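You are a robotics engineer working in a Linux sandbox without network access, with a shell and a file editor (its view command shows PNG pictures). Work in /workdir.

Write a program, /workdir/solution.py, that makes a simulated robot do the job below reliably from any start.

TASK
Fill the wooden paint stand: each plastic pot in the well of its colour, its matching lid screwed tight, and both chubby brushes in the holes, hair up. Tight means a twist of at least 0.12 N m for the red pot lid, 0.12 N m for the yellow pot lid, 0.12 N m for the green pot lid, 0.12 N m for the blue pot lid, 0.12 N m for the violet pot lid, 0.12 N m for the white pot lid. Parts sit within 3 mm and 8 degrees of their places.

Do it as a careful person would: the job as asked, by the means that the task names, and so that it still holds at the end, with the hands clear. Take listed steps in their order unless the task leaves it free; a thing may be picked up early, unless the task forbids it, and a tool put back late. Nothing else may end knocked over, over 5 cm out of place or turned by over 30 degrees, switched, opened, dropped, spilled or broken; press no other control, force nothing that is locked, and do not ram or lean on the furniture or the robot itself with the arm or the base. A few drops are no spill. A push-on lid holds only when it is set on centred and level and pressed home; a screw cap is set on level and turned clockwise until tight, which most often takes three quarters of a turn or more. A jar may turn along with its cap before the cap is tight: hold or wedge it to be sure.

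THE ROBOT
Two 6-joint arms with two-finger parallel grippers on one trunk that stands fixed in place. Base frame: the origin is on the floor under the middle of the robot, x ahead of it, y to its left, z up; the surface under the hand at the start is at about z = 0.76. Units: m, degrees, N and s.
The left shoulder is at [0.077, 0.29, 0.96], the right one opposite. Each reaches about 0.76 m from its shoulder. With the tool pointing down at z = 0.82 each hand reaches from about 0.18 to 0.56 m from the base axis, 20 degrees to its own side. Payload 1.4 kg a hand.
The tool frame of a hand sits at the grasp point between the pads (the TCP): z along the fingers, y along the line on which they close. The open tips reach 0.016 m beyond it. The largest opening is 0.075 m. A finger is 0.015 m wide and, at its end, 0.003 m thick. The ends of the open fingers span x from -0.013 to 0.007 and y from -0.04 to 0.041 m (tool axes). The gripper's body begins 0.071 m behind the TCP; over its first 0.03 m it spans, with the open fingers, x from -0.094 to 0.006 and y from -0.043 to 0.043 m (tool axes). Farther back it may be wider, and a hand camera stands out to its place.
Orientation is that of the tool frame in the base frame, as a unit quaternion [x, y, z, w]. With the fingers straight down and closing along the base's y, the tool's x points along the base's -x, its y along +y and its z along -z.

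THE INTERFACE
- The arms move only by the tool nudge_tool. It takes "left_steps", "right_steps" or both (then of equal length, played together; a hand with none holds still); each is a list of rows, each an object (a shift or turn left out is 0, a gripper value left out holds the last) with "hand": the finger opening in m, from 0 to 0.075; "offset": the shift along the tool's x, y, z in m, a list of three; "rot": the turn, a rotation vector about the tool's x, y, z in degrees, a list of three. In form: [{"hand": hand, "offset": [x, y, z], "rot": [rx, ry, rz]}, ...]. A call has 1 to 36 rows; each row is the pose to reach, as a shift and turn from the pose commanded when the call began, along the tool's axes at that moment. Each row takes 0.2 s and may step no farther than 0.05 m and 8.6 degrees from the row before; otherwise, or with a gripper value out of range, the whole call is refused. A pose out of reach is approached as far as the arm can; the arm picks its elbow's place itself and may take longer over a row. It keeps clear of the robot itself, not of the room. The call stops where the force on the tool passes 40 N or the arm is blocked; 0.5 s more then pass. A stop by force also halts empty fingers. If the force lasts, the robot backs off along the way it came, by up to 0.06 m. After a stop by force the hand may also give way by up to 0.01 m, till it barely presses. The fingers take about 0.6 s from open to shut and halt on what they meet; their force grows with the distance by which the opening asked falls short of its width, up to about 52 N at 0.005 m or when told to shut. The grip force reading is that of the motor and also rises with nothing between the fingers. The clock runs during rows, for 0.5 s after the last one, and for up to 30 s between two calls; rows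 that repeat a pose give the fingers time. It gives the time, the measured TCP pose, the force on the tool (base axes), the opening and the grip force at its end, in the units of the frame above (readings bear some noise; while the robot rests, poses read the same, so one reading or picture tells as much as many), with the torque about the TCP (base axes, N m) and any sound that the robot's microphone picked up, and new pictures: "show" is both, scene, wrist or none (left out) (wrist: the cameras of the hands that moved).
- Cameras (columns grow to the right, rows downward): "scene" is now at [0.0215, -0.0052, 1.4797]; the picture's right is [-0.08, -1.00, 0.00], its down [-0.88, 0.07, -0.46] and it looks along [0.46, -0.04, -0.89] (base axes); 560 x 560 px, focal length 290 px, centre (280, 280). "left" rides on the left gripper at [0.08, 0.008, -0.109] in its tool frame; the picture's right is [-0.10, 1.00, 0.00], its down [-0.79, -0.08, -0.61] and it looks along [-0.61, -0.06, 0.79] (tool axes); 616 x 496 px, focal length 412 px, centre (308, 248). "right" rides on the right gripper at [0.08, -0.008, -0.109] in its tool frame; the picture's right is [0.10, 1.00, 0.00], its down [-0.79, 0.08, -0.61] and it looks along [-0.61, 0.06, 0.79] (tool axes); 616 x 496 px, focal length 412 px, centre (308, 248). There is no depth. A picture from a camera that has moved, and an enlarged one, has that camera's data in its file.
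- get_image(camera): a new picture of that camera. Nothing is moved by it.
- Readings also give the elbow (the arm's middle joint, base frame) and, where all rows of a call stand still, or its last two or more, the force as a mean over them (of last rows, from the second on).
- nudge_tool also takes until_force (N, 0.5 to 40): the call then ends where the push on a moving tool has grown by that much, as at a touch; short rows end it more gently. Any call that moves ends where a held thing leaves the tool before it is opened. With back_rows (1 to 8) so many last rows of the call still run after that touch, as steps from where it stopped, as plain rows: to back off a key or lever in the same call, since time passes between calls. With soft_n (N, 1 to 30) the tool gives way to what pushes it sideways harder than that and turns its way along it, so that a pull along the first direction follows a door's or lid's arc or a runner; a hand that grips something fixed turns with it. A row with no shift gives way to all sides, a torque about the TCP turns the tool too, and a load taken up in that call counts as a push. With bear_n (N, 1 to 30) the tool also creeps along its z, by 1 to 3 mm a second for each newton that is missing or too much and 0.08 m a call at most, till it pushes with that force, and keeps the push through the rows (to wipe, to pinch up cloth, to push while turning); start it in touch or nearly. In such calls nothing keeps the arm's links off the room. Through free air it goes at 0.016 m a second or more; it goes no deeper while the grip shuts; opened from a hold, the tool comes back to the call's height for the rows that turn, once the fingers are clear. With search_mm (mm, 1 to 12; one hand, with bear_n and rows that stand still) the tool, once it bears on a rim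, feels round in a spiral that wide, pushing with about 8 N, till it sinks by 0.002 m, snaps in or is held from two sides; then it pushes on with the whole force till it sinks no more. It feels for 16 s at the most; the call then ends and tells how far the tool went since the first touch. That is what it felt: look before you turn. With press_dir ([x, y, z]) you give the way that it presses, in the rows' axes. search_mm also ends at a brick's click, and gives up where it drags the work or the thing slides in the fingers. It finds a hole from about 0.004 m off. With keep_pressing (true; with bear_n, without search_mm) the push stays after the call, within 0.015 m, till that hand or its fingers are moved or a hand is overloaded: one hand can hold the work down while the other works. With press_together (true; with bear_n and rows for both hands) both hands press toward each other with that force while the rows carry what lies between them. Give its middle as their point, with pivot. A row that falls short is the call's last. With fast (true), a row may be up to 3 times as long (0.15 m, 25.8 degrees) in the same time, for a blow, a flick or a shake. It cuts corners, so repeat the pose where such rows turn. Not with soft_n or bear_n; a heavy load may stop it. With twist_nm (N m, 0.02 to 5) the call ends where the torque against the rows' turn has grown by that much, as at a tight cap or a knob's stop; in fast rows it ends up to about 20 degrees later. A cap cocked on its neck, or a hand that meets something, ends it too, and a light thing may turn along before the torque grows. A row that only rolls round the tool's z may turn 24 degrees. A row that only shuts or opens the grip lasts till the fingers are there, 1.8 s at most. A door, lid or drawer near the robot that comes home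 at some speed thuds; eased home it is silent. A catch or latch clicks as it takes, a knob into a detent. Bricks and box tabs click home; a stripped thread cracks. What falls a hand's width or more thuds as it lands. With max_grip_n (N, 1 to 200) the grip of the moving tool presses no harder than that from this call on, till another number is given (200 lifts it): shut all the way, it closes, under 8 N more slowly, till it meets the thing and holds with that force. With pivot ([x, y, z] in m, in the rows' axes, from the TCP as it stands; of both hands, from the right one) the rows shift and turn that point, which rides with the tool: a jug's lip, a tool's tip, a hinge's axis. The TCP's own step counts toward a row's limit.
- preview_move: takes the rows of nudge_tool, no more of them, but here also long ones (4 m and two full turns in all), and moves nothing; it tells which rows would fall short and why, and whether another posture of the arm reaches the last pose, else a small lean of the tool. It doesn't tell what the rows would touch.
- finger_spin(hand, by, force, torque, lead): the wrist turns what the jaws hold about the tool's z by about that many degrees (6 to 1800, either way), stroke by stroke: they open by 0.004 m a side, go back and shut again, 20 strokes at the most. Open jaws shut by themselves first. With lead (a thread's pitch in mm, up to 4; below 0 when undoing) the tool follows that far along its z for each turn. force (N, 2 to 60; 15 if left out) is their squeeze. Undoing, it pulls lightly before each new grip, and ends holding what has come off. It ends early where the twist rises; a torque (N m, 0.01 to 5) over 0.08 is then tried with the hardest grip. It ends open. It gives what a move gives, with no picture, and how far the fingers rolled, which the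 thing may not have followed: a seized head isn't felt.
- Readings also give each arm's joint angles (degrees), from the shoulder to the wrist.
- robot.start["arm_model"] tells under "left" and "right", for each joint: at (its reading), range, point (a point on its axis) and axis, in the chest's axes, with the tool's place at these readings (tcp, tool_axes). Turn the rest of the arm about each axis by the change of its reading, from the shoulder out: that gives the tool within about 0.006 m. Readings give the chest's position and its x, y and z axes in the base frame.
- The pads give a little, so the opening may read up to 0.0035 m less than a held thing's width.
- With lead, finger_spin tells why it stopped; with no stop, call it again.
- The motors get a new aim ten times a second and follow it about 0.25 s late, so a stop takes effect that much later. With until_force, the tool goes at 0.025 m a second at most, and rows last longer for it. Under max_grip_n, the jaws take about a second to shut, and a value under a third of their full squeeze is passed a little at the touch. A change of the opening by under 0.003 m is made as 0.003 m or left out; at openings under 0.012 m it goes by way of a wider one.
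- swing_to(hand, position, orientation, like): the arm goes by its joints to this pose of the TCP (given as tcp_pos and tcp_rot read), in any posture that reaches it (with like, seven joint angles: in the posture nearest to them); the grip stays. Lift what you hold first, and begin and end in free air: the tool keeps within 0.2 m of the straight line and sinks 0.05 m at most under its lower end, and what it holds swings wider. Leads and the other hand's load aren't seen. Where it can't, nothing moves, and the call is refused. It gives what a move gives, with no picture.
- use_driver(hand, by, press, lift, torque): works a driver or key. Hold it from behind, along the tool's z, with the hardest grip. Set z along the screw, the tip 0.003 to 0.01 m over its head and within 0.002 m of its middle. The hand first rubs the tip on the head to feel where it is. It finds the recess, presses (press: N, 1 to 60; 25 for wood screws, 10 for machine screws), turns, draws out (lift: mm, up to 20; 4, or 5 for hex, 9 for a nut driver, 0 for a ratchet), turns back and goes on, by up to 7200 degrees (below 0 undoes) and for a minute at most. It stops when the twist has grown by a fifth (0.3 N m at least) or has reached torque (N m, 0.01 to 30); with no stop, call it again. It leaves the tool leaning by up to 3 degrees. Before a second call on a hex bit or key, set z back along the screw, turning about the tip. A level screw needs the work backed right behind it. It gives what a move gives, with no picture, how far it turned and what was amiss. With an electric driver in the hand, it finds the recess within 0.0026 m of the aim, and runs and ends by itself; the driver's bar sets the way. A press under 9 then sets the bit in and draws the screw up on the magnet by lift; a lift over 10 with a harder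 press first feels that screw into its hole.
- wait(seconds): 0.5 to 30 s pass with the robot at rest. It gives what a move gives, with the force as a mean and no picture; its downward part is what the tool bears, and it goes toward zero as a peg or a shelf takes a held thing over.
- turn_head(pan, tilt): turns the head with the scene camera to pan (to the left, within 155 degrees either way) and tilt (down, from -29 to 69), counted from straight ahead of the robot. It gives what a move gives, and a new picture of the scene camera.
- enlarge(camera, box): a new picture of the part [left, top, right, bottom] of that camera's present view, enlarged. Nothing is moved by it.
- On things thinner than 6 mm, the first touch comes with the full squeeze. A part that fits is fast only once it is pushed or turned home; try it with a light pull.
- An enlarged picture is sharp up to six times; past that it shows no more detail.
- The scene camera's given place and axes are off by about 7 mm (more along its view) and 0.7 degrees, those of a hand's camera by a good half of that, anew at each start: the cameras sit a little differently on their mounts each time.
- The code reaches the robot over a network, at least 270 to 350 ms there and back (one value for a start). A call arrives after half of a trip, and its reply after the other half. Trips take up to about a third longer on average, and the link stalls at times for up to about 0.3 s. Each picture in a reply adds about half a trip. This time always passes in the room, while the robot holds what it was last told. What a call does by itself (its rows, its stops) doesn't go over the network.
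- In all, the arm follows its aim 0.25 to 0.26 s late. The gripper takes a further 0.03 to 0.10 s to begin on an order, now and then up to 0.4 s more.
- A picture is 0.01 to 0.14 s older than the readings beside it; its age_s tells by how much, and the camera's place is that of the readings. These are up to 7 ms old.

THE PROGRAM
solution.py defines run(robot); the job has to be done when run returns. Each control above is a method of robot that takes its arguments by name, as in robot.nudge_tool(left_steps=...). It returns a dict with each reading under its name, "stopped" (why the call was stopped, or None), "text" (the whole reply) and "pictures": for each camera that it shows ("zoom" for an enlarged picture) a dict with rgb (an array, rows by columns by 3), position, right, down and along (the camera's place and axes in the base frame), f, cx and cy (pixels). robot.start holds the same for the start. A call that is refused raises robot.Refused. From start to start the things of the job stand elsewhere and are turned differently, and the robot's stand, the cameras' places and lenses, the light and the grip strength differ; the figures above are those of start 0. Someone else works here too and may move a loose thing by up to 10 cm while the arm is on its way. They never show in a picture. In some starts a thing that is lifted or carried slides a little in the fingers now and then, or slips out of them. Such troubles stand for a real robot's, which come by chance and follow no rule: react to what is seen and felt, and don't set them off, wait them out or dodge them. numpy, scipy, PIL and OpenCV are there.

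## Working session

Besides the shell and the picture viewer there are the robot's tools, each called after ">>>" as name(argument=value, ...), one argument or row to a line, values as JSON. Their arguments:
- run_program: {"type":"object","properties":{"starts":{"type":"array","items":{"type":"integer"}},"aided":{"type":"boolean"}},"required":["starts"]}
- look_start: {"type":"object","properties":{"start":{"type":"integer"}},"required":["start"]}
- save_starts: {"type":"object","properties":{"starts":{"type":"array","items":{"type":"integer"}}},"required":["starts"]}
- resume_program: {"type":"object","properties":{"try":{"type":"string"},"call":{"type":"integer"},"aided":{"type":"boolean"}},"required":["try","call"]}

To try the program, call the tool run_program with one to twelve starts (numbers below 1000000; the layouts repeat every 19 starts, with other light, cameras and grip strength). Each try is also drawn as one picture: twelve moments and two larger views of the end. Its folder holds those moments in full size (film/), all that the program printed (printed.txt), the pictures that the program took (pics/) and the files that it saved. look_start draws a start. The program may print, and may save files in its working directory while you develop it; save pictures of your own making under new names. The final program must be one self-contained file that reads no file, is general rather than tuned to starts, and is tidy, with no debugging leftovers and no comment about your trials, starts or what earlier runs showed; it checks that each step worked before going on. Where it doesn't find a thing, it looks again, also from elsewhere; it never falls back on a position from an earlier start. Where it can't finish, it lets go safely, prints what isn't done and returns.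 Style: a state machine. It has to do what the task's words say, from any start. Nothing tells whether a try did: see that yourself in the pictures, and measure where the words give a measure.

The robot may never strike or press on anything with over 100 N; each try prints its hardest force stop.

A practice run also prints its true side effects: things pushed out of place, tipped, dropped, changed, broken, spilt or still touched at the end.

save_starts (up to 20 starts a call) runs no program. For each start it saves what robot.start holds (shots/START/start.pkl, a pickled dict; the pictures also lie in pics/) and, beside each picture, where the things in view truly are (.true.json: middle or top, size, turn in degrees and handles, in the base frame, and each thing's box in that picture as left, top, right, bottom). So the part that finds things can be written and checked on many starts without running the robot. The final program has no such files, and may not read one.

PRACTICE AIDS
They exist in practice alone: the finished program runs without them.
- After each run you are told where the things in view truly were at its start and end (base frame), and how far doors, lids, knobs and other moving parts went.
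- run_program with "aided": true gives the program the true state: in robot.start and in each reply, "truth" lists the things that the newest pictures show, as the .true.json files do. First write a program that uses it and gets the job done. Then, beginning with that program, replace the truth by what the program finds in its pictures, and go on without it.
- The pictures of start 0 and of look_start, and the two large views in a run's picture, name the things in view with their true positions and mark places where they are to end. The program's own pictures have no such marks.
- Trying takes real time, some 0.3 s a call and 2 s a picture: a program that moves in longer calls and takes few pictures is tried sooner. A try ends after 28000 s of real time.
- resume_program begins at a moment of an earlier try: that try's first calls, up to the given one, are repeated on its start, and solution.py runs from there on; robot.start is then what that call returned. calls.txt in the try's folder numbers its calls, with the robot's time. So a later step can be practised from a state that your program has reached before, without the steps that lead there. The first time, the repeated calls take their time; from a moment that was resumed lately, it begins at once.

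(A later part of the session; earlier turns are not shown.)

```bash
cd /workdir; ls; cat build.sh; wc -l geo.py plan.py hand.py see.py exp.py; cat geo.py
```

```text
build.sh
cal.pkl
dv.py
exp.py
geo.py
hand.py
kin.py
lib.py
m1.py
m2.py
m3.py
m4.py
m5.py
m6.py
old
pics
plan.py
runs
see.py
sheet.py
shots
solution.py
start0
t1.py
t10.py
t11.py
t2.py
t3.py
t4.py
t5.py
t6.py
t7.py
t8.py
t9.py
v
vis.py
#!/bin/bash
# usage: build.sh files...  -> solution.py
cat "$@" | grep -v -E "^from (geo|lib|vis|see|hand|plan|job) import" > solution.py
  195 geo.py
  147 plan.py
  124 hand.py
  368 see.py
   58 exp.py
  892 total
from itertools import combinations, product

import cv2
import numpy as np
from numpy.lib.stride_tricks import sliding_window_view
from scipy.ndimage import maximum_filter
from scipy.optimize import least_squares
from scipy.spatial import ConvexHull
from scipy.spatial.transform import Rotation

# ---------------------------------------------------------------- geometry

X, Y, Z = np.eye(3)
DOWN = np.diag([-1.0, 1.0, -1.0])


def norm(v):
    return np.linalg.norm(v, axis=-1)


def unit(v):
    return v / np.maximum(norm(v), 1e-12)[..., None]


def angle(a, b):
    return np.degrees(np.arccos(np.clip((unit(a) * unit(b)).sum(-1), -1, 1)))


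def ramp(x, zero, one):
    return np.clip((x - zero) / (one - zero), 0, 1)


def turn(vector):
    """Rotation matrix, or a stack of them, for a rotation vector."""
    vector = np.asarray(vector, float)
    return Rotation.from_rotvec(vector.reshape(-1, 3)).as_matrix().reshape(vector.shape + (3,))


def pose(rotation=np.eye(3), position=(0, 0, 0)):
    rotation, position = np.asarray(rotation), np.asarray(position)
    T = np.zeros(np.broadcast_shapes(rotation.shape[:-2], position.shape[:-1]) + (4, 4))
    T[..., :3, :3], T[..., :3, 3], T[..., 3, 3] = rotation, position, 1
    return T


def shift(position):
    return pose(position=position)


def spin(degrees, axis=Z):
    return pose(turn(np.radians(degrees)[..., None] * axis))


def inv(T):
    return np.linalg.inv(T)


def apply(T, points):
    """Points moved by a pose, or by each of a stack of poses."""
    points = np.asarray(points)
    moved = np.atleast_2d(points) @ np.swapaxes(T[..., :3, :3], -1, -2) + T[..., None, :3, 3]
    return moved if points.ndim > 1 else moved[..., 0, :]


def twist(x):
    """Pose for a shift and a rotation vector."""
    return pose(turn(x[..., 3:6]), x[..., :3])


def untwist(T):
    return np.concatenate([T[..., :3, 3], Rotation.from_matrix(T[..., :3, :3]).as_rotvec()], -1)


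def along(axis, position):
    """A pose at a position whose z is the given axis."""
    axis = unit(np.asarray(axis, float))
    y = unit(np.cross(axis, np.where(np.abs(axis[..., :1]) < 0.9, X, Y)))
    return pose(np.stack([np.cross(y, axis), y, axis], -1), position)


def aligned(T, goal):
    """The goal, spun about its z so as to differ least from T."""
    R = goal[:3, :3].T @ T[:3, :3]
    return goal @ spin(np.degrees(np.arctan2(R[1, 0] - R[0, 1], R[0, 0] + R[1, 1])))


def line(A, B, step):
    """Poses on the straight way from A to B, at most a step apart."""
    way = untwist(inv(A) @ B)
    count = int(max(norm(way[:3]) / step, np.degrees(norm(way[3:])) / min(7, 500 * step))) + 1
    return A @ twist(np.linspace(0, 1, count + 1)[1:, None] * way)


def box(low, high):
    return np.array(list(product(*zip(low, high))))


def circle(radius, height=0.0, count=48):
    a = np.arange(count) * 2 * np.pi / count
    return np.stack([radius * np.cos(a), radius * np.sin(a), height + 0 * a], -1)


# ---------------------------------------------------------------- arm model

SHOULDER_OUT, UPPER_ARM, FOREARM, WRIST = 0.02, 0.264, 0.2523, 0.0739
FOREARM_BEND = np.radians(13.76)
WRIST_TO_TCP = np.array([0.044, 0, 0.1664])
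JOINT_LOW = np.radians([-130, -80, 28, -87, -81, -117])
JOINT_HIGH = np.radians([130, 115, 170, 87, 81, 117])


def links(q):
    """Elbow, wrist and tool for joint angles, seen from the arm's root."""
    yaw = turn(q[..., :1] * Z)
    pitches = np.cumsum(q[..., 1:4], -1) - [0, FOREARM_BEND, 0]
    upper, fore, hand = (yaw @ turn(pitches[..., i, None] * Y) for i in range(3))
    elbow = SHOULDER_OUT * yaw[..., 0] + UPPER_ARM * upper[..., 2]
    wrist = elbow + FOREARM * fore[..., 2]
    tool = hand @ turn(q[..., 4:5] * X) @ turn(q[..., 5:] * Z)
    return elbow, wrist, pose(tool, wrist + WRIST * hand[..., 2] + tool @ WRIST_TO_TCP)


def joint_angles(T):
    """Joint angles for a tool pose seen from the arm's root; the elbow is up."""
    centre = T[..., :3, 3] - T[..., :3, :3] @ WRIST_TO_TCP
    yaw = np.arctan2(centre[..., 1], centre[..., 0])
    R = turn(-yaw[..., None] * Z) @ T[..., :3, :3]
    pitch = np.arctan2(R[..., 0, 2], R[..., 2, 2]) % (2 * np.pi)
    side = -np.arcsin(np.clip(R[..., 1, 2], -1, 1))
    roll = np.arctan2(R[..., 1, 0], R[..., 1, 1])
    out = norm(centre[..., :2]) - SHOULDER_OUT - WRIST * np.sin(pitch)
    up = centre[..., 2] - WRIST * np.cos(pitch)
    bend = np.arccos(np.clip((out**2 + up**2 - UPPER_ARM**2 - FOREARM**2) / (2 * UPPER_ARM * FOREARM), -1, 1))
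    lift = np.arctan2(out, up) - np.arctan2(FOREARM * np.sin(bend), UPPER_ARM + FOREARM * np.cos(bend))
    elbow = bend + FOREARM_BEND
    return np.stack([yaw, lift, elbow, pitch - lift - elbow, side, roll], -1)


class ArmModel:
    """Where the tool truly is for a reading: root, joint, sag and camera-mount errors, learnt from pictures."""

    MEAN = np.r_[np.zeros(12), np.radians([0.03, 0.05, 0.4, 0.4]), np.zeros(6)]
    SPREAD = np.r_[[0.01] * 3, np.radians([1, 1, 1, 0.7, 1.2, 1.5, 2.5, 2.5, 2.5]),
                   np.radians([0.05, 0.15, 0.3, 0.4]), [0.004] * 3, np.radians([0.35] * 3)]

    def __init__(self, root, mount):
        self.root, self.nominal_mount = shift(root), mount
        self.errors = self.MEAN

    @property
    def mount(self):
        return self.nominal_mount @ twist(self.errors[16:])

    def bend(self, q):
        """How far the joints truly stand from their readings."""
        elbow, wrist, tool = links(q)
        hand = apply(tool, [-0.04, 0, -0.11])
        radial = turn(q[..., :1] * Z)[..., 0]
        e, w, h = ((p * radial).sum(-1) for p in (elbow, wrist, hand))
        sideways = -np.cross(radial, hand)[..., 2] * np.cos(q[..., 1:4].sum(-1))
        load = [0 * e, 11 * e + 13 * w + 11 * h, 13 * (w - e) + 11 * (h - e), 11 * (h - w), 7 * sideways, 0 * e]
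        return self.errors[6:12] + np.stack(load, -1) * np.r_[0, self.errors[12:16], 0]

    def joints_read(self, read):
        return joint_angles(inv(self.root) @ read)

    def read(self, q):
        return self.root @ links(q)[2]

    def true(self, q):
        return self.root @ twist(self.errors[:6]) @ links(q + self.bend(q))[2]

    def joints(self, true):
        """The joint readings at which the tool has this true pose."""
        q = joint_angles(inv(self.root @ twist(self.errors[:6])) @ true)
        return q - self.bend(q - self.errors[6:12])

    def margin(self, true):
        """Degrees to the nearest joint limit, leaving the sag aside."""
        q = joint_angles(inv(self.root @ twist(self.errors[:6])) @ true) - self.errors[6:12]
        return np.degrees(np.minimum(q - JOINT_LOW, JOINT_HIGH - q).min(-1))

    def learn(self, q, cameras):
        """Fits the errors to true camera poses at joint readings; gives the worst miss in metres."""
        weight = 1 / np.r_[[0.0006] * 3, np.radians([0.12] * 3)]

        def misses(errors):
            self.errors = errors
            return untwist(self.nominal_mount @ inv(cameras) @ self.true(q) @ self.mount @ inv(self.nominal_mount))

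        def misfit(errors):
            return np.r_[(misses(errors) * weight).ravel(), (errors - self.MEAN) / self.SPREAD]

        best = least_squares(misfit, self.errors, x_scale=self.SPREAD, loss='soft_l1', f_scale=3, max_nfev=10).x
        return norm(misses(best)[:, :3]).max()
```

```bash
cd /workdir; cat plan.py; cat hand.py
```

```text
from geo import *

# ---------------------------------------------------------------- the things, in the frame that the stand sets

TABLE, BOARD, STAND_TOP = 0.76, 0.768, 0.788
STAND_HALF = np.array([0.075, 0.125])
WELLS = {'red': (0.045, 0.087), 'green': (0.045, 0.022), 'violet': (0.045, -0.043),
         'yellow': (-0.026, 0.087), 'blue': (-0.026, 0.022), 'white': (-0.026, -0.043)}
HOLES = [(0.04, -0.1), (-0.03, -0.1)]
WELL_DEPTH = 0.013

# Radius and ends along the axis, which points to the mouth, the lid's top or the hair. A jar is a pot with its lid.
SIZES = {'pot': (0.018, -0.019, 0.019), 'lid': (0.0185, -0.006, 0.006),
         'jar': (0.0185, -0.019, 0.021), 'brush': (0.006, -0.078, 0.078)}


class Thing:
    def __init__(self, kind, colour, place):
        self.kind, self.colour, self.pose = kind, colour, place

    def __str__(self):
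        return f'{self.colour} {self.kind}'

    @property
    def radius(self):
        return SIZES[self.kind][0]

    def outline(self):
        """Points on its surface, in its own frame."""
        radius, low, high = SIZES[self.kind]
        return np.vstack([circle(radius, z, 8) for z in np.linspace(low, high, int((high - low) / 0.015) + 2)])

    def bottom(self):
        return apply(self.pose, self.outline())[:, 2].min()

    def distance(self, points):
        radius, low, high = SIZES[self.kind]
        p = apply(inv(self.pose), points)
        return np.maximum(norm(p[..., :2]) - radius, np.abs(p[..., 2] - (low + high) / 2) - (high - low) / 2)


class Solid:
    """A convex obstacle given by its corners."""

    def __init__(self, corners):
        self.corners = corners
        self.planes = np.unique(ConvexHull(corners).equations.round(6), axis=0)

    def distance(self, points):
        return (points @ self.planes[:, :3].T + self.planes[:, 3]).max(-1)


def hand_parts(opening):
    """Corners of the convex parts of a hand in its tool frame, the fingers first."""
    def section(side, z, back, thickness):
        return [(x, side * (opening / 2 + y), z) for x in (back, 0.006) for y in (0, thickness)]

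    levels = [(0.016, -0.006, 0.003), (-0.02, -0.041, 0.009), (-0.071, -0.097, 0.028)]
    fingers = [np.array(section(side, *a) + section(side, *b)) for a, b in zip(levels, levels[1:]) for side in (1, -1)]
    return fingers + [box((-0.097, -0.045, -0.105), (0.008, 0.045, -0.071)),
                      box((-0.08, -0.036, -0.21), (-0.008, 0.036, -0.105)),
                      box((0.008, -0.014, -0.125), (0.07, 0.014, -0.1)),
                      box((0.07, -0.022, -0.136), (0.104, 0.022, -0.1))]


def hand_outline(opening):
    """Points on and in a hand, in its tool frame."""
    points = np.vstack([np.linspace(a, b, int(norm(a - b) / 0.014) + 2)
                        for part in hand_parts(opening) for a, b in combinations(part, 2)])
    corners = np.vstack(hand_parts(opening))
    return np.vstack([corners, points[np.unique(np.round(points / 0.014), axis=0, return_index=True)[1]]])


def clearance(tools, outline, obstacles, floor=TABLE, enough=0.02):
    """For each tool pose, how far the outline stays from the floor and the obstacles."""
    gap = np.minimum((tools[:, 2, :3] @ outline.T).min(1) + tools[:, 2, 3] - floor, enough)
    free = np.flatnonzero(gap > 0)
    points = apply(tools[free], outline).reshape(-1, 3)
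    owner = np.repeat(free, len(outline))
    hulls = [o.corners if isinstance(o, Solid) else apply(o.pose, o.outline()) for o in obstacles]
    low = points[:, 2] < max([hull[:, 2].max() for hull in hulls], default=0) + enough
    points, owner = points[low], owner[low]
    for obstacle, hull in zip(obstacles, hulls):
        near = ((points > hull.min(0) - enough) & (points < hull.max(0) + enough)).all(1)
        np.minimum.at(gap, owner[near], obstacle.distance(points[near]))
    return gap


# ---------------------------------------------------------------- grasps

APPROACH = 0.06
SPINS = spin(np.arange(0, 360, 10.0))


class Grasps:
    """Tool poses in a thing's frame, up to a spin about its axis, each with a merit."""

    def __init__(self, tools, merits):
        self.tools, self.merits = tools, merits

    def __len__(self):
        return len(self.tools)

    def where(self, keep):
        return Grasps(self.tools[keep], self.merits[keep])


def make_grasps(kind, leans, places):
    """Grasps that lean from the axis by these angles, at (height on the axis, distance ahead of the TCP, merit)."""
    tools, merits = [], []
    palm = [Solid(part) for part in hand_parts(0)[4:]]
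    outline = Thing(kind, None, None).outline()
    for lean, (height, ahead, merit) in product(leans, places):
        tool = pose(DOWN, height * Z) @ spin(float(lean), Y) @ shift(-ahead * Z)
        if min(part.distance(apply(inv(tool), outline)).min() for part in palm) > 0.008:
            tools.append(tool)
            merits.append(merit - 0.3 * abs(np.sin(np.radians(lean))) * (kind != 'brush'))
    return Grasps(np.array(tools), np.array(merits))


ALL_LEANS = np.arange(-180, 180, 7.5)
GRASPS = {
    'pot': make_grasps('pot', ALL_LEANS, [(-0.008, 0.008, -0.1), (0, 0.008, 0), (0.004, 0.009, -0.1)]),
    'lid': make_grasps('lid', ALL_LEANS, [(h, 0.01, -30 * abs(h)) for h in (-0.004, -0.002, 0, 0.002, 0.004)]),
    'jar': make_grasps('jar', ALL_LEANS, [(-0.008, 0.008, -0.1), (0.014, 0.009, 0)]),
    'brush': make_grasps('brush', ALL_LEANS, [(h, a, -20 * abs(a - 0.006) - 3 * abs(h))
                                              for h in (-0.045, -0.02, 0.005, 0.025) for a in (0.006, 0.012)]),
}


def rate(model, tools, opening, obstacles, floor=TABLE, lift=0.03):
    """Merit of working at each tool pose: room at the joints and around the hand; -inf where there is none."""
    shape, tools = tools.shape[:-2], tools.reshape(-1, 4, 4)
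    merits = np.full(len(tools), -np.inf)
    keep = np.flatnonzero(model.margin(tools) > 2)
    back = tools[keep] @ shift(-APPROACH * Z)
    margin = np.min([model.margin(T) for T in (tools[keep], back, shift(lift * Z) @ tools[keep])], 0)
    keep, back, margin = keep[margin > 2], back[margin > 2], margin[margin > 2]
    outline = hand_outline(opening)
    gap = clearance(tools[keep], outline, [], floor)
    keep, back, margin = keep[gap > 0], back[gap > 0], margin[gap > 0]
    tips = outline[:, 2] > 0.008
    gap = np.min([clearance(T, outline[~tips], obstacles, floor) for T in (tools[keep], back)], 0)
    tip_gap = clearance(tools[keep], outline[tips], obstacles, floor - 0.002)
    merit = ramp(margin, 0, 12) + ramp(gap, 0, 0.008) + 0.5 * ramp(tip_gap, 0, 0.004)
    merits[keep] = np.where((gap > 0.002) & (tip_gap > 0.001), merit, -np.inf)
    return merits.reshape(shape)
from plan import *

# ---------------------------------------------------------------- arms


class Trouble(Exception):
    """A step did not work."""


def camera_pose(picture):
    axes = np.array([picture['right'], picture['down'], picture['along']]).T
    return pose(Rotation.from_matrix(axes).as_matrix(), picture['position'])


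class Arm:
    """One arm, moved in true poses of its tool."""

    def __init__(self, robot, side, readings):
        self.robot, self.side, self.readings = robot, side, readings
        self.sign = 1 if side == 'left' else -1
        self.command = self.read
        self.model = ArmModel([0.06, 0.3 * self.sign, 0.96], inv(self.read) @ camera_pose(robot.start['pictures'][side]))
        self.rest = joint_angles(pose(DOWN, [0.27, 0, 0.04])) + np.radians([72 * self.sign, 0, 0, 0, 0, 0])
        self.load = self.grip = None

    @property
    def read(self):
        return pose(Rotation.from_quat(self.readings[self.side + '_tcp_rot']).as_matrix(), self.readings[self.side + '_tcp_pos'])

    @property
    def joints(self):
        return self.model.joints_read(self.read)

    @property
    def tool(self):
        return self.model.true(self.joints)

    @property
    def aim(self):
        return self.model.true(self.model.joints_read(self.command))

    @property
    def camera(self):
        return self.tool @ self.model.mount

    @property
    def opening(self):
        return self.readings[self.side + '_grip_width']

    @property
    def torque(self):
        return np.dot(self.readings[self.side + '_moment'], self.read[:3, 2])

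    def outline(self):
        """Points on the hand and its load, in the tool frame."""
        load = [apply(self.grip, self.load.outline())] if self.load else []
        return np.vstack([hand_outline(self.opening), *load])

    def solids(self):
        return [Solid(apply(self.tool, part)) for part in hand_parts(self.opening)]

    def nudge(self, rows, **options):
        reply = self.robot.nudge_tool(**{self.side + '_steps': rows}, **options)
        self.readings.update(reply)
        if reply['stopped'] or 'commanded pose is now' in reply['text']:
            self.command = self.read
        return reply

    def follow(self, path, **options):
        """Goes through true poses, a row for each; tells why it was stopped, if it was."""
        aims = [self.command]
        for aim in self.model.read(np.clip(self.model.joints(path), JOINT_LOW, JOINT_HIGH)):
            aims.extend(line(aims[-1], aim, 0.04))
        for first in range(1, len(aims), 24):
            part = np.array(aims[first:first + 24])
            ways, self.command = untwist(inv(self.command) @ part), part[-1]
            rows = [{'offset': way[:3].tolist(), 'rot': np.degrees(way[3:]).tolist()} for way in ways]
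            stopped = self.nudge(rows, **options)['stopped']
            if stopped:
                return stopped

    def go(self, path):
        stopped = self.follow(path)
        if stopped:
            raise Trouble(f'the {self.side} arm {stopped}')

    def move(self, goal, step=0.015):
        self.go(line(self.aim, goal, step))

    def travel(self, goal, obstacles):
        """Goes to a pose by the lowest way that clears the obstacles."""
        outline, start = self.outline(), self.aim

        def reached(poses):
            return np.clip(self.model.joints(poses), JOINT_LOW, JOINT_HIGH)

        def way(height):
            def raised(T):
                return shift(np.maximum(0, height - apply(T, outline)[..., 2].min(-1))[..., None] * Z) @ T

            a, b = reached(raised(start)), reached(raised(goal))
            across = self.model.true(np.linspace(a, b, int(np.degrees(np.abs(b - a).max()) / 4) + 2))
            return self.model.true(reached(np.vstack([line(start, raised(start), 0.02), raised(across),
                                                      line(raised(goal), goal, 0.02)])))

        wanted = min(0.012, clearance(np.array([start, goal]), outline, obstacles).min() - 0.001)
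        short = norm(goal[:3, 3] - start[:3, 3]) < 0.08
        tried = []
        for height in [TABLE] * int(short) + [0.825, 0.86, 0.9, 0.94, 0.98]:
            path = way(height)
            tried.append((clearance(path, outline, obstacles).min(), path))
            if tried[-1][0] >= wanted:
                break
        self.go(max(tried, key=lambda entry: entry[0])[1])

    def park(self, obstacles):
        if np.abs(self.joints - self.rest).max() > 0.1:
            self.travel(self.model.true(self.rest), obstacles)

    def set_opening(self, opening):
        self.nudge([{'hand': opening}] * 2)

    def picture(self):
        return self.nudge([{}], show='wrist')['pictures'][self.side]
```

```bash
cd /workdir; cat see.py; cat exp.py
```

```text
from hand import *

# ---------------------------------------------------------------- pictures

HUES = {'red': 358, 'green': 142, 'blue': 222, 'violet': 260}


class View:
    """A picture with its camera's true pose."""

    def __init__(self, picture, camera, in_front=()):
        self.rgb = picture['rgb'].astype(np.float32) / 255
        self.camera, self.focal = camera, picture['f']
        self.centre = np.array([picture['cx'], picture['cy']]) - 0.5
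        self.hsv = cv2.split(cv2.cvtColor(cv2.GaussianBlur(self.rgb, (0, 0), 0.8), cv2.COLOR_RGB2HSV))
        self.maps = {}
        self.open = np.zeros(self.rgb.shape[:2], np.float32)
        self.open[2:-2, 2:-2] = 1
        for corners in in_front:
            cv2.fillConvexPoly(self.open, cv2.convexHull(self.pixels(corners).round().astype(np.int32)), 0)

    @property
    def eye(self):
        return self.camera[:3, 3]

    def pixels(self, points):
        p = apply(inv(self.camera), points)
        return p[..., :2] / np.maximum(p[..., 2:], 0.005) * self.focal + self.centre

    def rays(self, pixels):
        flat = (pixels - self.centre) / self.focal
        return np.concatenate([flat, np.ones_like(flat[..., :1])], -1) @ self.camera[:3, :3].T

    def scale(self, point):
        """Pixels to a metre at a point."""
        return self.focal / max(apply(inv(self.camera), point)[2], 0.02)

    def at_height(self, points, height):
        """The points, moved along their lines of sight to a height."""
        return self.eye + (points - self.eye) * ((height - self.eye[2]) / (points[..., 2] - self.eye[2]))[..., None]

    def sample(self, image, pixels):
        pixels = pixels.astype(np.float32)
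        return cv2.remap(image, pixels[..., 0], pixels[..., 1], cv2.INTER_LINEAR)

    def like(self, paint):
        """For each pixel, 0 to 1: how much it looks like a paint, or like two joined by |, mostly the first."""
        if paint not in self.maps:
            hue, saturation, value = self.hsv

            def near(middle, inner, outer):
                return ramp(np.abs((hue - middle + 180) % 360 - 180), outer, inner)

            if '|' in paint:
                mostly, partly = paint.split('|')
                found = np.maximum(self.like(mostly), 0.8 * self.like(partly))
            elif paint == 'white':
                found = ramp(saturation, 0.26, 0.16) * ramp(value, 0.22, 0.34)
            elif paint == 'metal':
                found = ramp(saturation, 0.34, 0.22) * ramp(value, 0.1, 0.18)
            elif paint == 'yellow':
                found = near(48, 8, 13) * ramp(saturation, 0.55, 0.68) * ramp(value, 0.15, 0.25)
            elif paint == 'wood':
                found = near(35, 12, 20) * ramp(saturation, 0.18, 0.26) * ramp(saturation, 0.72, 0.62) * ramp(value, 0.1, 0.2)
            elif paint == 'table':
                found = near(196, 8, 14) * ramp(saturation, 0.5, 0.7)
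            else:
                found = near(HUES[paint], 10, 17) * ramp(saturation, 0.3, 0.48) * ramp(value, 0.08, 0.15)
            self.maps[paint] = found.astype(np.float32)
        return self.maps[paint]


def contrast(a, b):
    """0 to 1: how clearly two colours differ."""
    step = norm(a - b) / (norm(a + b) / 2 + 0.2)
    return step**2 / (step**2 + 0.06**2)


# ---------------------------------------------------------------- what things look like


class StandLooks:
    """The top of the stand: coloured rings on wood. Face 0 is the background."""

    RING, SPAN = 0.025, 0.3
    MIDDLES = np.array([(*place, 0) for place in WELLS.values()])
    paints = [None, 'wood', *WELLS]

    def faces_met(self, eye, rays):
        gaps = norm((eye - rays * eye[2] / rays[..., 2:])[..., None, :] - self.MIDDLES)
        return np.where(gaps.min(-1) < self.RING, 2 + gaps.argmin(-1), 1)

    def contour(self, eye):
        ring = circle(self.RING)
        return np.vstack([ring + middle for middle in self.MIDDLES]), np.tile(np.cross(Z, unit(ring)), (len(WELLS), 1))


class RoundLooks:
    """Stacked cylinders as (low, high, radius in mm, paint), each with a side and an end face. Face 0 is the background."""

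    SPAN = 0.018

    def __init__(self, parts):
        self.low, self.high, self.radius = np.array([part[:3] for part in parts]).T / 1000
        self.paints = [None, *(part[3] for part in parts for _ in range(2))]

    def cast(self, eye, rays):
        """How far along each ray the thing is met, and the face there."""
        o, d = eye[..., None, :], rays[..., None, :]
        a, b = (d[..., :2] ** 2).sum(-1) + 1e-15, (o[..., :2] * d[..., :2]).sum(-1)
        square = b * b - a * ((o[..., :2] ** 2).sum(-1) - self.radius**2)
        root = np.sqrt(np.maximum(square, 0))
        to_low, to_high = ((z - o[..., 2]) / (d[..., 2] + 1e-15) for z in (self.low, self.high))
        side, end = (-b - root) / a, np.minimum(to_low, to_high)
        met = np.maximum(side, end)
        met = np.where((square > 0) & (met < np.minimum((root - b) / a, np.maximum(to_low, to_high))), met, np.inf)
        part, met = met.argmin(-1), met.min(-1)
        at_end = np.take_along_axis(end > side, part[..., None], -1)[..., 0]
        return met, np.where(np.isfinite(met), 1 + 2 * part + at_end, 0)

    def faces_met(self, eye, rays):
        return self.cast(eye, rays)[1]

    def contour(self, eye):
        """Points and directions of the rims and flanks that can be seen."""
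        points, directions = [], []
        for low, high, radius in zip(self.low, self.high, self.radius):
            for z in sorted({round(low, 4), round(high, 4)}):
                points.append(circle(radius, z, int(radius / 0.0003)))
                directions.append(unit(np.cross(Z, points[-1])))
            for sign in (1, -1):
                a = np.arctan2(eye[1], eye[0]) + sign * np.arccos(radius / max(radius, norm(eye[:2])))
                points.append(radius * np.array([np.cos(a), np.sin(a), 0]) + np.arange(low + 0.0008, high, 0.0015)[:, None] * Z)
                directions.append(0 * points[-1] + Z)
        points, directions = np.vstack(points), np.vstack(directions)
        seen = self.cast(eye, points - eye)[0] > 1 - 0.0006 / norm(eye)
        return points[seen], directions[seen]


def looks_of(thing):
    colour = thing.colour
    label = [] if colour == 'white' else [(-13.9, 4.6, 18.01, f'{colour}|white')]
    body = [(-19, -17.3, 16.5, 'white'), (-17.3, 6.5, 18, 'white'), *label]
    return RoundLooks({
        'pot': body + [(6.5, 17.8, 15.9, 'white'), (17.79, 17.81, 14.35, colour)],
        'jar': body + [(6.5, 9, 15.9, 'white'), (9, 21, 18.4, colour)],
        'lid': [(-6, 5.7, 18.4, colour)],
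        'brush': [(-78, 34, 6, 'wood'), (34, 59, 5, 'metal'), (59, 71, 4.3, 'wood')],
    }[thing.kind])


# ---------------------------------------------------------------- fitting looks to pictures


def spread(shifts, degrees):
    return np.r_[np.broadcast_to(shifts, 3), np.radians(np.broadcast_to(degrees, 3))]


def find_edges(view, looks, place, reach, grain):
    """Contour points, the edges found across them, their normals and merits; the reach counts in grains of pixels."""
    eye = apply(inv(place), view.eye)
    points, directions = looks.contour(eye)
    pixels = view.pixels(apply(place, points))
    normals = unit(view.pixels(apply(place, points + 1e-4 * directions)) - pixels)[:, ::-1] * [1, -1]

    def across(image, offsets):
        return view.sample(image, pixels[:, None] + grain * normals[:, None] * offsets[..., None])

    before, after = (looks.faces_met(eye, view.rays(pixels + k * grain * normals) @ place[:3, :3]) for k in (-1.5, 1.5))
    keep = (before != after) & (across(view.open, np.array([-4, 0, 4])).min(1) > 0.9)
    points, pixels, normals, before, after = (a[keep] for a in (points, pixels, normals, before, after))
    if not keep.any():
        return points, pixels, normals, np.zeros(0)
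    steps, each = np.arange(-reach - 2, reach + 2.5), np.arange(len(points))
    likes = np.array([across(view.like(paint or looks.paints[1]), steps) for paint in looks.paints])
    first, second = likes[before, each], likes[after, each]
    first, second = (np.where(face[:, None] > 0, 0.1 + 0.9 * own, 1 - 0.6 * other)
                     for face, own, other in ((before, first, second), (after, second, first)))
    colours = across(view.rgb, steps)
    merit = first[:, :-4] * second[:, 4:] * contrast(colours[:, 3:-1], colours[:, 1:-3])
    merit[(before > 0) & (after > 0) & [looks.paints[a] == looks.paints[b] for a, b in zip(before, after)]] *= 0.5
    best = (merit * (1 - 0.4 * (steps[2:-2] / (reach + 1)) ** 2)).argmax(1)
    offset, fine = steps[2:-2][best], np.arange(-2, 2.1, 0.5)
    for _ in range(2):
        slope = (np.diff(across(view.rgb, offset[:, None] + fine), axis=1) ** 2).sum(2) + 1e-9
        offset = offset + slope @ (fine[1:] - 0.25) / slope.sum(1)
    return points, pixels + grain * normals * offset[:, None], normals, merit[each, best]


def fit(views, looks, guess, leeway, axes=np.eye(3), reach=0.003):
    """Moves a pose onto the edges in some views, with a leeway along and about the given axes.

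    Each view may show the thing a little larger or smaller, and those after the first also a little shifted.
    Gives the pose, the share of the contour that lies on edges and the number of points that do in the first view.
    """
    centre, frame = guess[:3, 3], pose(axes, guess[:3, 3])
    scales = [view.scale(centre) for view in views]
    grains = [max(1, 0.00022 * scale) for scale in scales]
    sights = [along(centre - view.eye, centre)[:3, :3] for view in views]
    for i, view in enumerate(views):
        leeway = np.r_[leeway, [0.0007 if i else 1e-6] * 2, norm(centre - view.eye) * (0.6 / scales[i] + 0.00005) / looks.SPAN]
    x, nudges = np.zeros(len(leeway)), 1e-6 * np.eye(len(leeway) + 1, len(leeway), -1)

    def placed(x):
        return frame @ twist(x) @ inv(frame) @ guess

    def shown(x, i):
        return shift(x[..., 6 + 3 * i:9 + 3 * i] @ sights[i].T) @ placed(x)

    for steps in np.geomspace(np.clip(reach * scales[0] / grains[0], 3, 18), 2, 5).round():
        found = [find_edges(view, looks, shown(x, i), steps, grains[i]) for i, view in enumerate(views)]
        merits = np.concatenate([merit for *_, merit in found])
        for _ in range(3):
            misses = np.hstack([((views[i].pixels(apply(shown(x + nudges, i), points)) - edges) * normals).sum(-1) / grains[i]
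                                for i, (points, edges, normals, _) in enumerate(found)])
            slopes = (misses[1:] - misses[0]) * 1e6
            weights = merits / (1 + (misses[0] / (steps / 3)) ** 2) / (steps / 2) ** 2
            x = x - np.linalg.solve(slopes * weights @ slopes.T + np.diag(leeway**-2.0), slopes @ (weights * misses[0]) + x / leeway**2)
    support = np.split(ramp(merits, 0.05, 0.3) * ramp(np.abs(misses[0]), 2, 0.6), np.cumsum([len(f[0]) for f in found])[:-1])
    return placed(x), np.mean([s.sum() / max(len(s), 30) for s in support]), support[0].sum()


def match_round(view, looks, centre, axes, span):
    """For each axis: the best pose within a span across the line of sight, and how well its paints agree."""
    cell, half = 0.0016, 20
    count = int(span / cell)
    steps = np.arange(-half - count, half + count + 1) * cell
    grid = apply(along(centre - view.eye, centre), np.stack(np.meshgrid(steps, steps, [0]), -1)[:, :, 0])
    middle, inner = slice(count, len(steps) - count), slice(half, len(steps) - half)
    places = along(axes, centre)
    met = looks.faces_met(apply(inv(places), view.eye)[:, None, None], (grid[middle, middle] - view.eye) @ places[:, None, :3, :3])
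    pixels = view.pixels(grid)
    seen = view.sample(view.open, pixels)

    def total(regions, image):
        windows = sliding_window_view(image, met.shape[1:]).reshape(-1, met[0].size)
        return regions.reshape(len(axes), -1).astype(np.float32) @ windows.T

    paints = sorted(set(looks.paints[1:]))
    likes = [view.sample(view.like(paint), pixels) * seen for paint in paints]
    regions = [np.array([own == paint for own in looks.paints])[met] for paint in paints]
    areas = np.array([total(region, seen) for region in regions]) + 1e-3
    shares = np.array([total(region, like) for region, like in zip(regions, likes)]) / areas
    around = maximum_filter(met > 0, (1, 5, 5)) & (met == 0)
    spill = total(around, np.max(likes, 0)) / (total(around, seen) + 1e-3)
    shown = areas.sum(0) / (met > 0).sum((1, 2))[:, None]
    merits = ((shares * areas**0.7).sum(0) / (areas**0.7).sum(0) - 0.5 * spill) * ramp(shown, 0.2, 0.6)
    return along(axes, grid[inner, inner].reshape(-1, 3)[merits.argmax(1)]), merits.max(1)


def match_brush(view, places):
    """For each pose: how well a wooden handle with a metal ferrule stands out there."""
    spine = apply(places, np.r_[np.linspace(-0.072, 0.029, 14), np.linspace(0.038, 0.055, 4)][:, None] * Z)
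    side = unit(np.cross(places[:, None, :3, 2], spine - view.eye))

    def at(image, offset):
        return view.sample(image, view.pixels(spine + offset * side))

    stands_out = np.minimum(*(contrast(at(view.rgb, 0.003 * sign), at(view.rgb, 0.008 * sign)) for sign in (1, -1)))
    seen = at(view.open, 0)
    handle, ferrule = ((at(view.like(paint), 0) * stands_out * seen)[:, part].sum(1) / np.maximum(seen[:, part].sum(1), least)
                       for paint, part, least in (('wood', slice(14), 5), ('metal', slice(14, 18), 2)))
    return np.sqrt(handle * ferrule)


def agreement(views, thing, place):
    if thing.kind == 'brush':
        return np.mean([match_brush(view, place[None]) for view in views])
    return np.mean([match_round(view, looks_of(thing), place[:3, 3], place[None, :3, 2], 0.002)[1] for view in views])


def best_fit(views, thing, places, merits, leeway, axes=np.eye(3), count=4):
    """Fits the most promising of some poses; gives the best pose and its merit."""
    found, merits = [(None, 0)], merits.copy()
    while len(found) <= count and merits.max() > 0.3:
        guess = places[merits.argmax()]
        merits[angle(places[:, :3, 2], guess[:3, 2]) < 16] = 0
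        place, support, _ = fit(views, looks_of(thing), guess, leeway, axes)
        found.append((place, (support + agreement(views, thing, place)) / 2))
    return max(found, key=lambda entry: entry[1])


# ---------------------------------------------------------------- finding things


def find_stand(view, near, span, yaws):
    """The stand's rough pose, by its rings, within a span of a pose."""
    cell = 0.003
    steps = np.arange(-span - 0.12, span + 0.12, cell)
    grid = np.stack(np.meshgrid(steps, steps, [0], indexing='ij'), -1)[:, :, 0]
    pixels = view.pixels(apply(near, grid))
    radii = norm(np.stack(np.mgrid[-11:12, -11:12], -1)) * cell
    ring, around = ((np.abs(radii - r) < 0.0035).astype(np.float32) for r in (0.0215, 0.03))
    rings = [cv2.filter2D(view.sample(view.like(colour), pixels), -1, ring / ring.sum() - around / around.sum()) for colour in WELLS]
    votes = np.array([sum(np.roll(found, -np.round(middle[:2] / cell).astype(int), (0, 1))
                          for found, middle in zip(rings, apply(spin(float(yaw)), StandLooks.MIDDLES))) for yaw in yaws])
    k, i, j = np.unravel_index(votes.argmax(), votes.shape)
    return near @ shift(grid[i, j]) @ spin(float(yaws[k]))


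def directions(tilts, step):
    """Axes at these tilts from upright, about a step in degrees apart."""
    return np.vstack([circle(np.sin(tilt), np.cos(tilt), max(1, round(360 / step * np.sin(tilt)))) for tilt in np.radians(tilts)])


def seeds(view, thing, low, high):
    """Where the thing may be in a level rectangle: the middles of patches of its colour, or of its ferrule."""
    paint, width, count = ('metal', 0.012, 20) if thing.kind == 'brush' else (thing.colour, 0.03, 5)
    cell = 0.002
    grid = np.stack(np.meshgrid(np.arange(low[0], high[0], cell), np.arange(low[1], high[1], cell), [0.785]), -1)[:, :, 0]
    pixels = view.pixels(grid)
    found = view.sample(view.like(paint) * view.open, pixels)
    strength = np.subtract(*(cv2.GaussianBlur(found, (0, 0), k * width / cell) for k in (0.3, 0.9)))
    peaks = (strength == maximum_filter(strength, int(1.2 * width / cell))) & (strength > 0.08)
    return grid[peaks][np.argsort(-strength[peaks])[:count]]


def resting(view, thing, places, floor):
    """Poses, moved along the line of sight till the thing rests on a floor."""
    depth = places[..., 2, 3] - apply(places, thing.outline())[..., 2].min(-1)
    return pose(places[..., :3, :3], view.at_height(places[..., :3, 3], floor + depth))


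def floor_under(view, place, stand):
    """The height of what a thing rests on: the stand, a wooden board or, also if it leans, the table."""
    if (np.abs(apply(inv(stand), place[:3, 3])[:2]) < STAND_HALF).all():
        return STAND_TOP
    pixels = view.pixels(circle(0.03, BOARD) + place[:3, 3] * [1, 1, 0])
    wood, table = (view.sample(view.like(paint), pixels[None]).sum() for paint in ('wood', 'table'))
    askew = abs((angle(place[:3, 2], Z) + 45) % 90 - 45)
    return BOARD if wood > max(table, 8) and askew < 9 else TABLE


def find_at(views, thing, seed, stand):
    """The pose and merit of a thing that rests near a point of the first view."""
    view = views[0]
    if thing.kind == 'brush':
        nudges = shift(np.array([(0, y, z - 0.0465) for y in (-0.002, 0, 0.002) for z in (-0.004, 0, 0.004)]))
        lying = along(Z, view.at_height(seed, 0.778)) @ spin(np.arange(0, 360, 2.0)) @ spin(90.0, Y)
        places = (lying[:, None] @ nudges).reshape(-1, 4, 4)
        merits = match_brush(view, places)
        return best_fit(views, thing, places, merits, spread([0.02, 0.02, 0.007], [3, 3, 10]), count=2)
    floor = max(floor_under(view, shift(seed), stand), BOARD) - 0.004
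    axes = directions([0, 14, 27], 14) if thing.kind == 'lid' else directions([0, 20, 90, 160, 180], 15)
    places, merits = match_round(view, looks_of(thing), view.at_height(seed, floor + SIZES[thing.kind][2]), axes, 0.02)
    place, merit = best_fit(views, thing, resting(view, thing, places, floor), merits, spread([0.02, 0.02, 0.004], 9))
    if place is None:
        return None, 0
    floor, flat = floor_under(view, place, stand), angle(place[:3, 2], Z) < 7
    height = Thing(thing.kind, None, place).bottom() - floor
    place = resting(view, thing, along(Z, place[:3, 3]) if flat else place, floor)
    place = fit(views, looks_of(thing), place, spread([0.02, 0.02, 0.0015], 0.1 if flat else 5), reach=0.0015)[0]
    return place, merit * ramp(abs(height), 0.03, 0.01)


def find_near(views, thing, guess, leeway, axes):
    """The pose and merit of a thing that is held close to a pose; it may have turned about the second axis."""
    turns = pose(turn(np.radians(np.arange(-24, 25, 3.0))[:, None] * axes[:, 1]))
    places = shift(guess[:3, 3]) @ turns @ pose(guess[:3, :3])
    if thing.kind == 'brush':
        slides = np.array([a * axes[:, 1] + b * np.cross(axes[:, 1], guess[:3, 2]) + c * guess[:3, 2] for a, b, c in product(
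            np.linspace(-2, 2, 5) * leeway[1], (-0.005, -0.0025, 0, 0.0025, 0.005), np.arange(-0.016, 0.017, 0.004))])
        places = (shift(slides)[:, None] @ places).reshape(-1, 4, 4)
        merits = match_brush(views[0], places)
    else:
        places, merits = match_round(views[0], looks_of(thing), guess[:3, 3], places[:, :3, 2], 0.01)
    merits = merits - 0.003 * angle(places[:, :3, 2], guess[:3, 2]) - 2 * norm(places[:, :3, 3] - guess[:3, 3])
    return best_fit(views, thing, places, merits, leeway, axes, count=1)
from see import *
import pickle,time
np.set_printoptions(precision=2,suppress=True,linewidth=170)
def orient(yaw=0,lean=0,lean_dir=0):
    a=np.radians(lean_dir)
    return turn(np.radians(lean)*np.array([np.sin(a),-np.cos(a),0]))@turn([0,0,np.radians(yaw)])@DOWN
def run(robot):
  D={'scene':[],'cal':[],'hand':[],'side':[]}; TR={}
  def truth(r):
    for t in r.get('truth',[]): TR[t['name']+(str(round(t['centre'][1]*5)) if 'chubby' in t['name'] else '')]=t
  try:
    rd=dict(robot.start); A=[Arm(robot,s,rd) for s in ('left','right')]
    for a in A: a.park([])
    r=robot.turn_head(pan=0,tilt=60); truth(r); D['scene'].append(r['pictures']['scene'])
    p=r['pictures']['scene']; C=camera_pose(p)
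    def zoom(lo,hi):
        P=apply(inv(C),box(lo,hi)); uv=P[:,:2]/P[:,2:]*p['f']+280
        lo,hi=uv.min(0),uv.max(0); c=(lo+hi)/2; h=(hi-lo).max()/2
        b=np.clip(np.r_[c-h,c+h],0,560).astype(int).tolist()
        r=robot.enlarge(camera='scene',box=b); truth(r); D['scene'].append(r['pictures']['zoom']); return r['pictures']['zoom']
    z=zoom((.25,-.25,.78),(.7,.25,.78)); e=find_stand(View(z,C),shift([.5,0,STAND_TOP]),.3,range(-30,31,6))
    sx,sy=round((e[0,3]-.365)/.05)*.05+.365,round(e[1,3]/.05)*.05; print(e[:2,3]*1e3,sx,sy)
    for y in (sy+.36,sy,sy-.36):
        zoom((sx-.2,y-.2,.78),(sx+.18,y+.2,.78))
    S=shift([sx,sy,.788]); D['S']=S; D['truth']=TR
    things=[]
    for n,t in TR.items():
        kind='brush' if 'chubby' in n else 'pot' if n.endswith('paint pot') else 'lid' if n.endswith('pot lid') else None
        if kind:
            az=np.radians(t['yaw']+90); things.append((n,Thing(kind,n.split()[0],along([np.cos(az),np.sin(az),0] if t['tilt']>45 else Z,t['centre']))))
    print(len(things))
    stand=Solid(apply(S,box((-.075,-.125,-.028),(.075,.125,0))))
    obs=[t for n,t in things]+[stand]
    for s in A:
        s.set_opening(.075)
        c=S[:3,3]; az=np.degrees(np.arctan2(c[1]-.3*s.sign,c[0]-.06)); qs=[]; cams=[]
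        for yaw,lean,ld,h in [(0,0,0,.16),(70,15,az+60,.13),(0,25,az,.1),(-70,15,az-60,.13),(0,15,az+90,.08),(20,15,az-90,.08)]:
            R=orient(az+yaw,lean,ld); look=R@unit(np.array([-.3,0,.95])); cam=c+[0,.02,0]-look*(h+.11)/-look[2]
            T=pose(R,cam-R@[.08,0,-.109])
            while s.model.margin(T)<4: T[:2,3]+=.01*unit(s.model.root[:2,3]-T[:2,3])
            s.travel(T,obs); p=s.picture(); v=View(p,s.camera); D['cal'].append((s.side,s.joints,p))
            f=fit(v,StandLooks(),find_stand(v,S,.05,range(-9,10,3))); f=fit(v,StandLooks(),f[0])
            if f[2]<100: print('cal fail',f[1:]); continue
            qs.append(s.joints); cams.append(S@inv(f[0])@s.camera); miss=s.model.learn(np.array(qs),np.array(cams))
        print(s.side,'miss %.1f'%(miss*1e3))
        D[s.side]=(s.model.errors,s.model.nominal_mount)
        for n,t in things:
            if (t.pose[1,3]>S[1,3])!=(s.sign>0): continue
            t0=time.time(); g=GRASPS[t.kind]; tools=t.pose@SPINS[None]@g.tools[:,None]
            m=rate(s.model,tools,2*t.radius+.015,[o for o in obs if o is not t],max(TABLE,t.bottom()))+g.merits[:,None]+.5*-tools[...,2,2]
            if not np.isfinite(m.max()): print(n,'no grasp'); continue
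            T=tools[np.unravel_index(m.argmax(),m.shape)]
            pass
            B=shift(np.r_[np.random.randn(2)*.004,0])@T@shift(-Z*APPROACH)
            for k,V in enumerate((B@shift([.07,0,-.005]) if t.kind!='brush' else shift([-.03,0,.03])@B,B)):
                s.travel(V,obs); p=s.picture(); D['hand' if k else 'side'].append((n,s.side,s.tool,s.camera,s.opening,p))
        s.park(obs)
  finally: pickle.dump(D,open('data.pkl','wb'))
```

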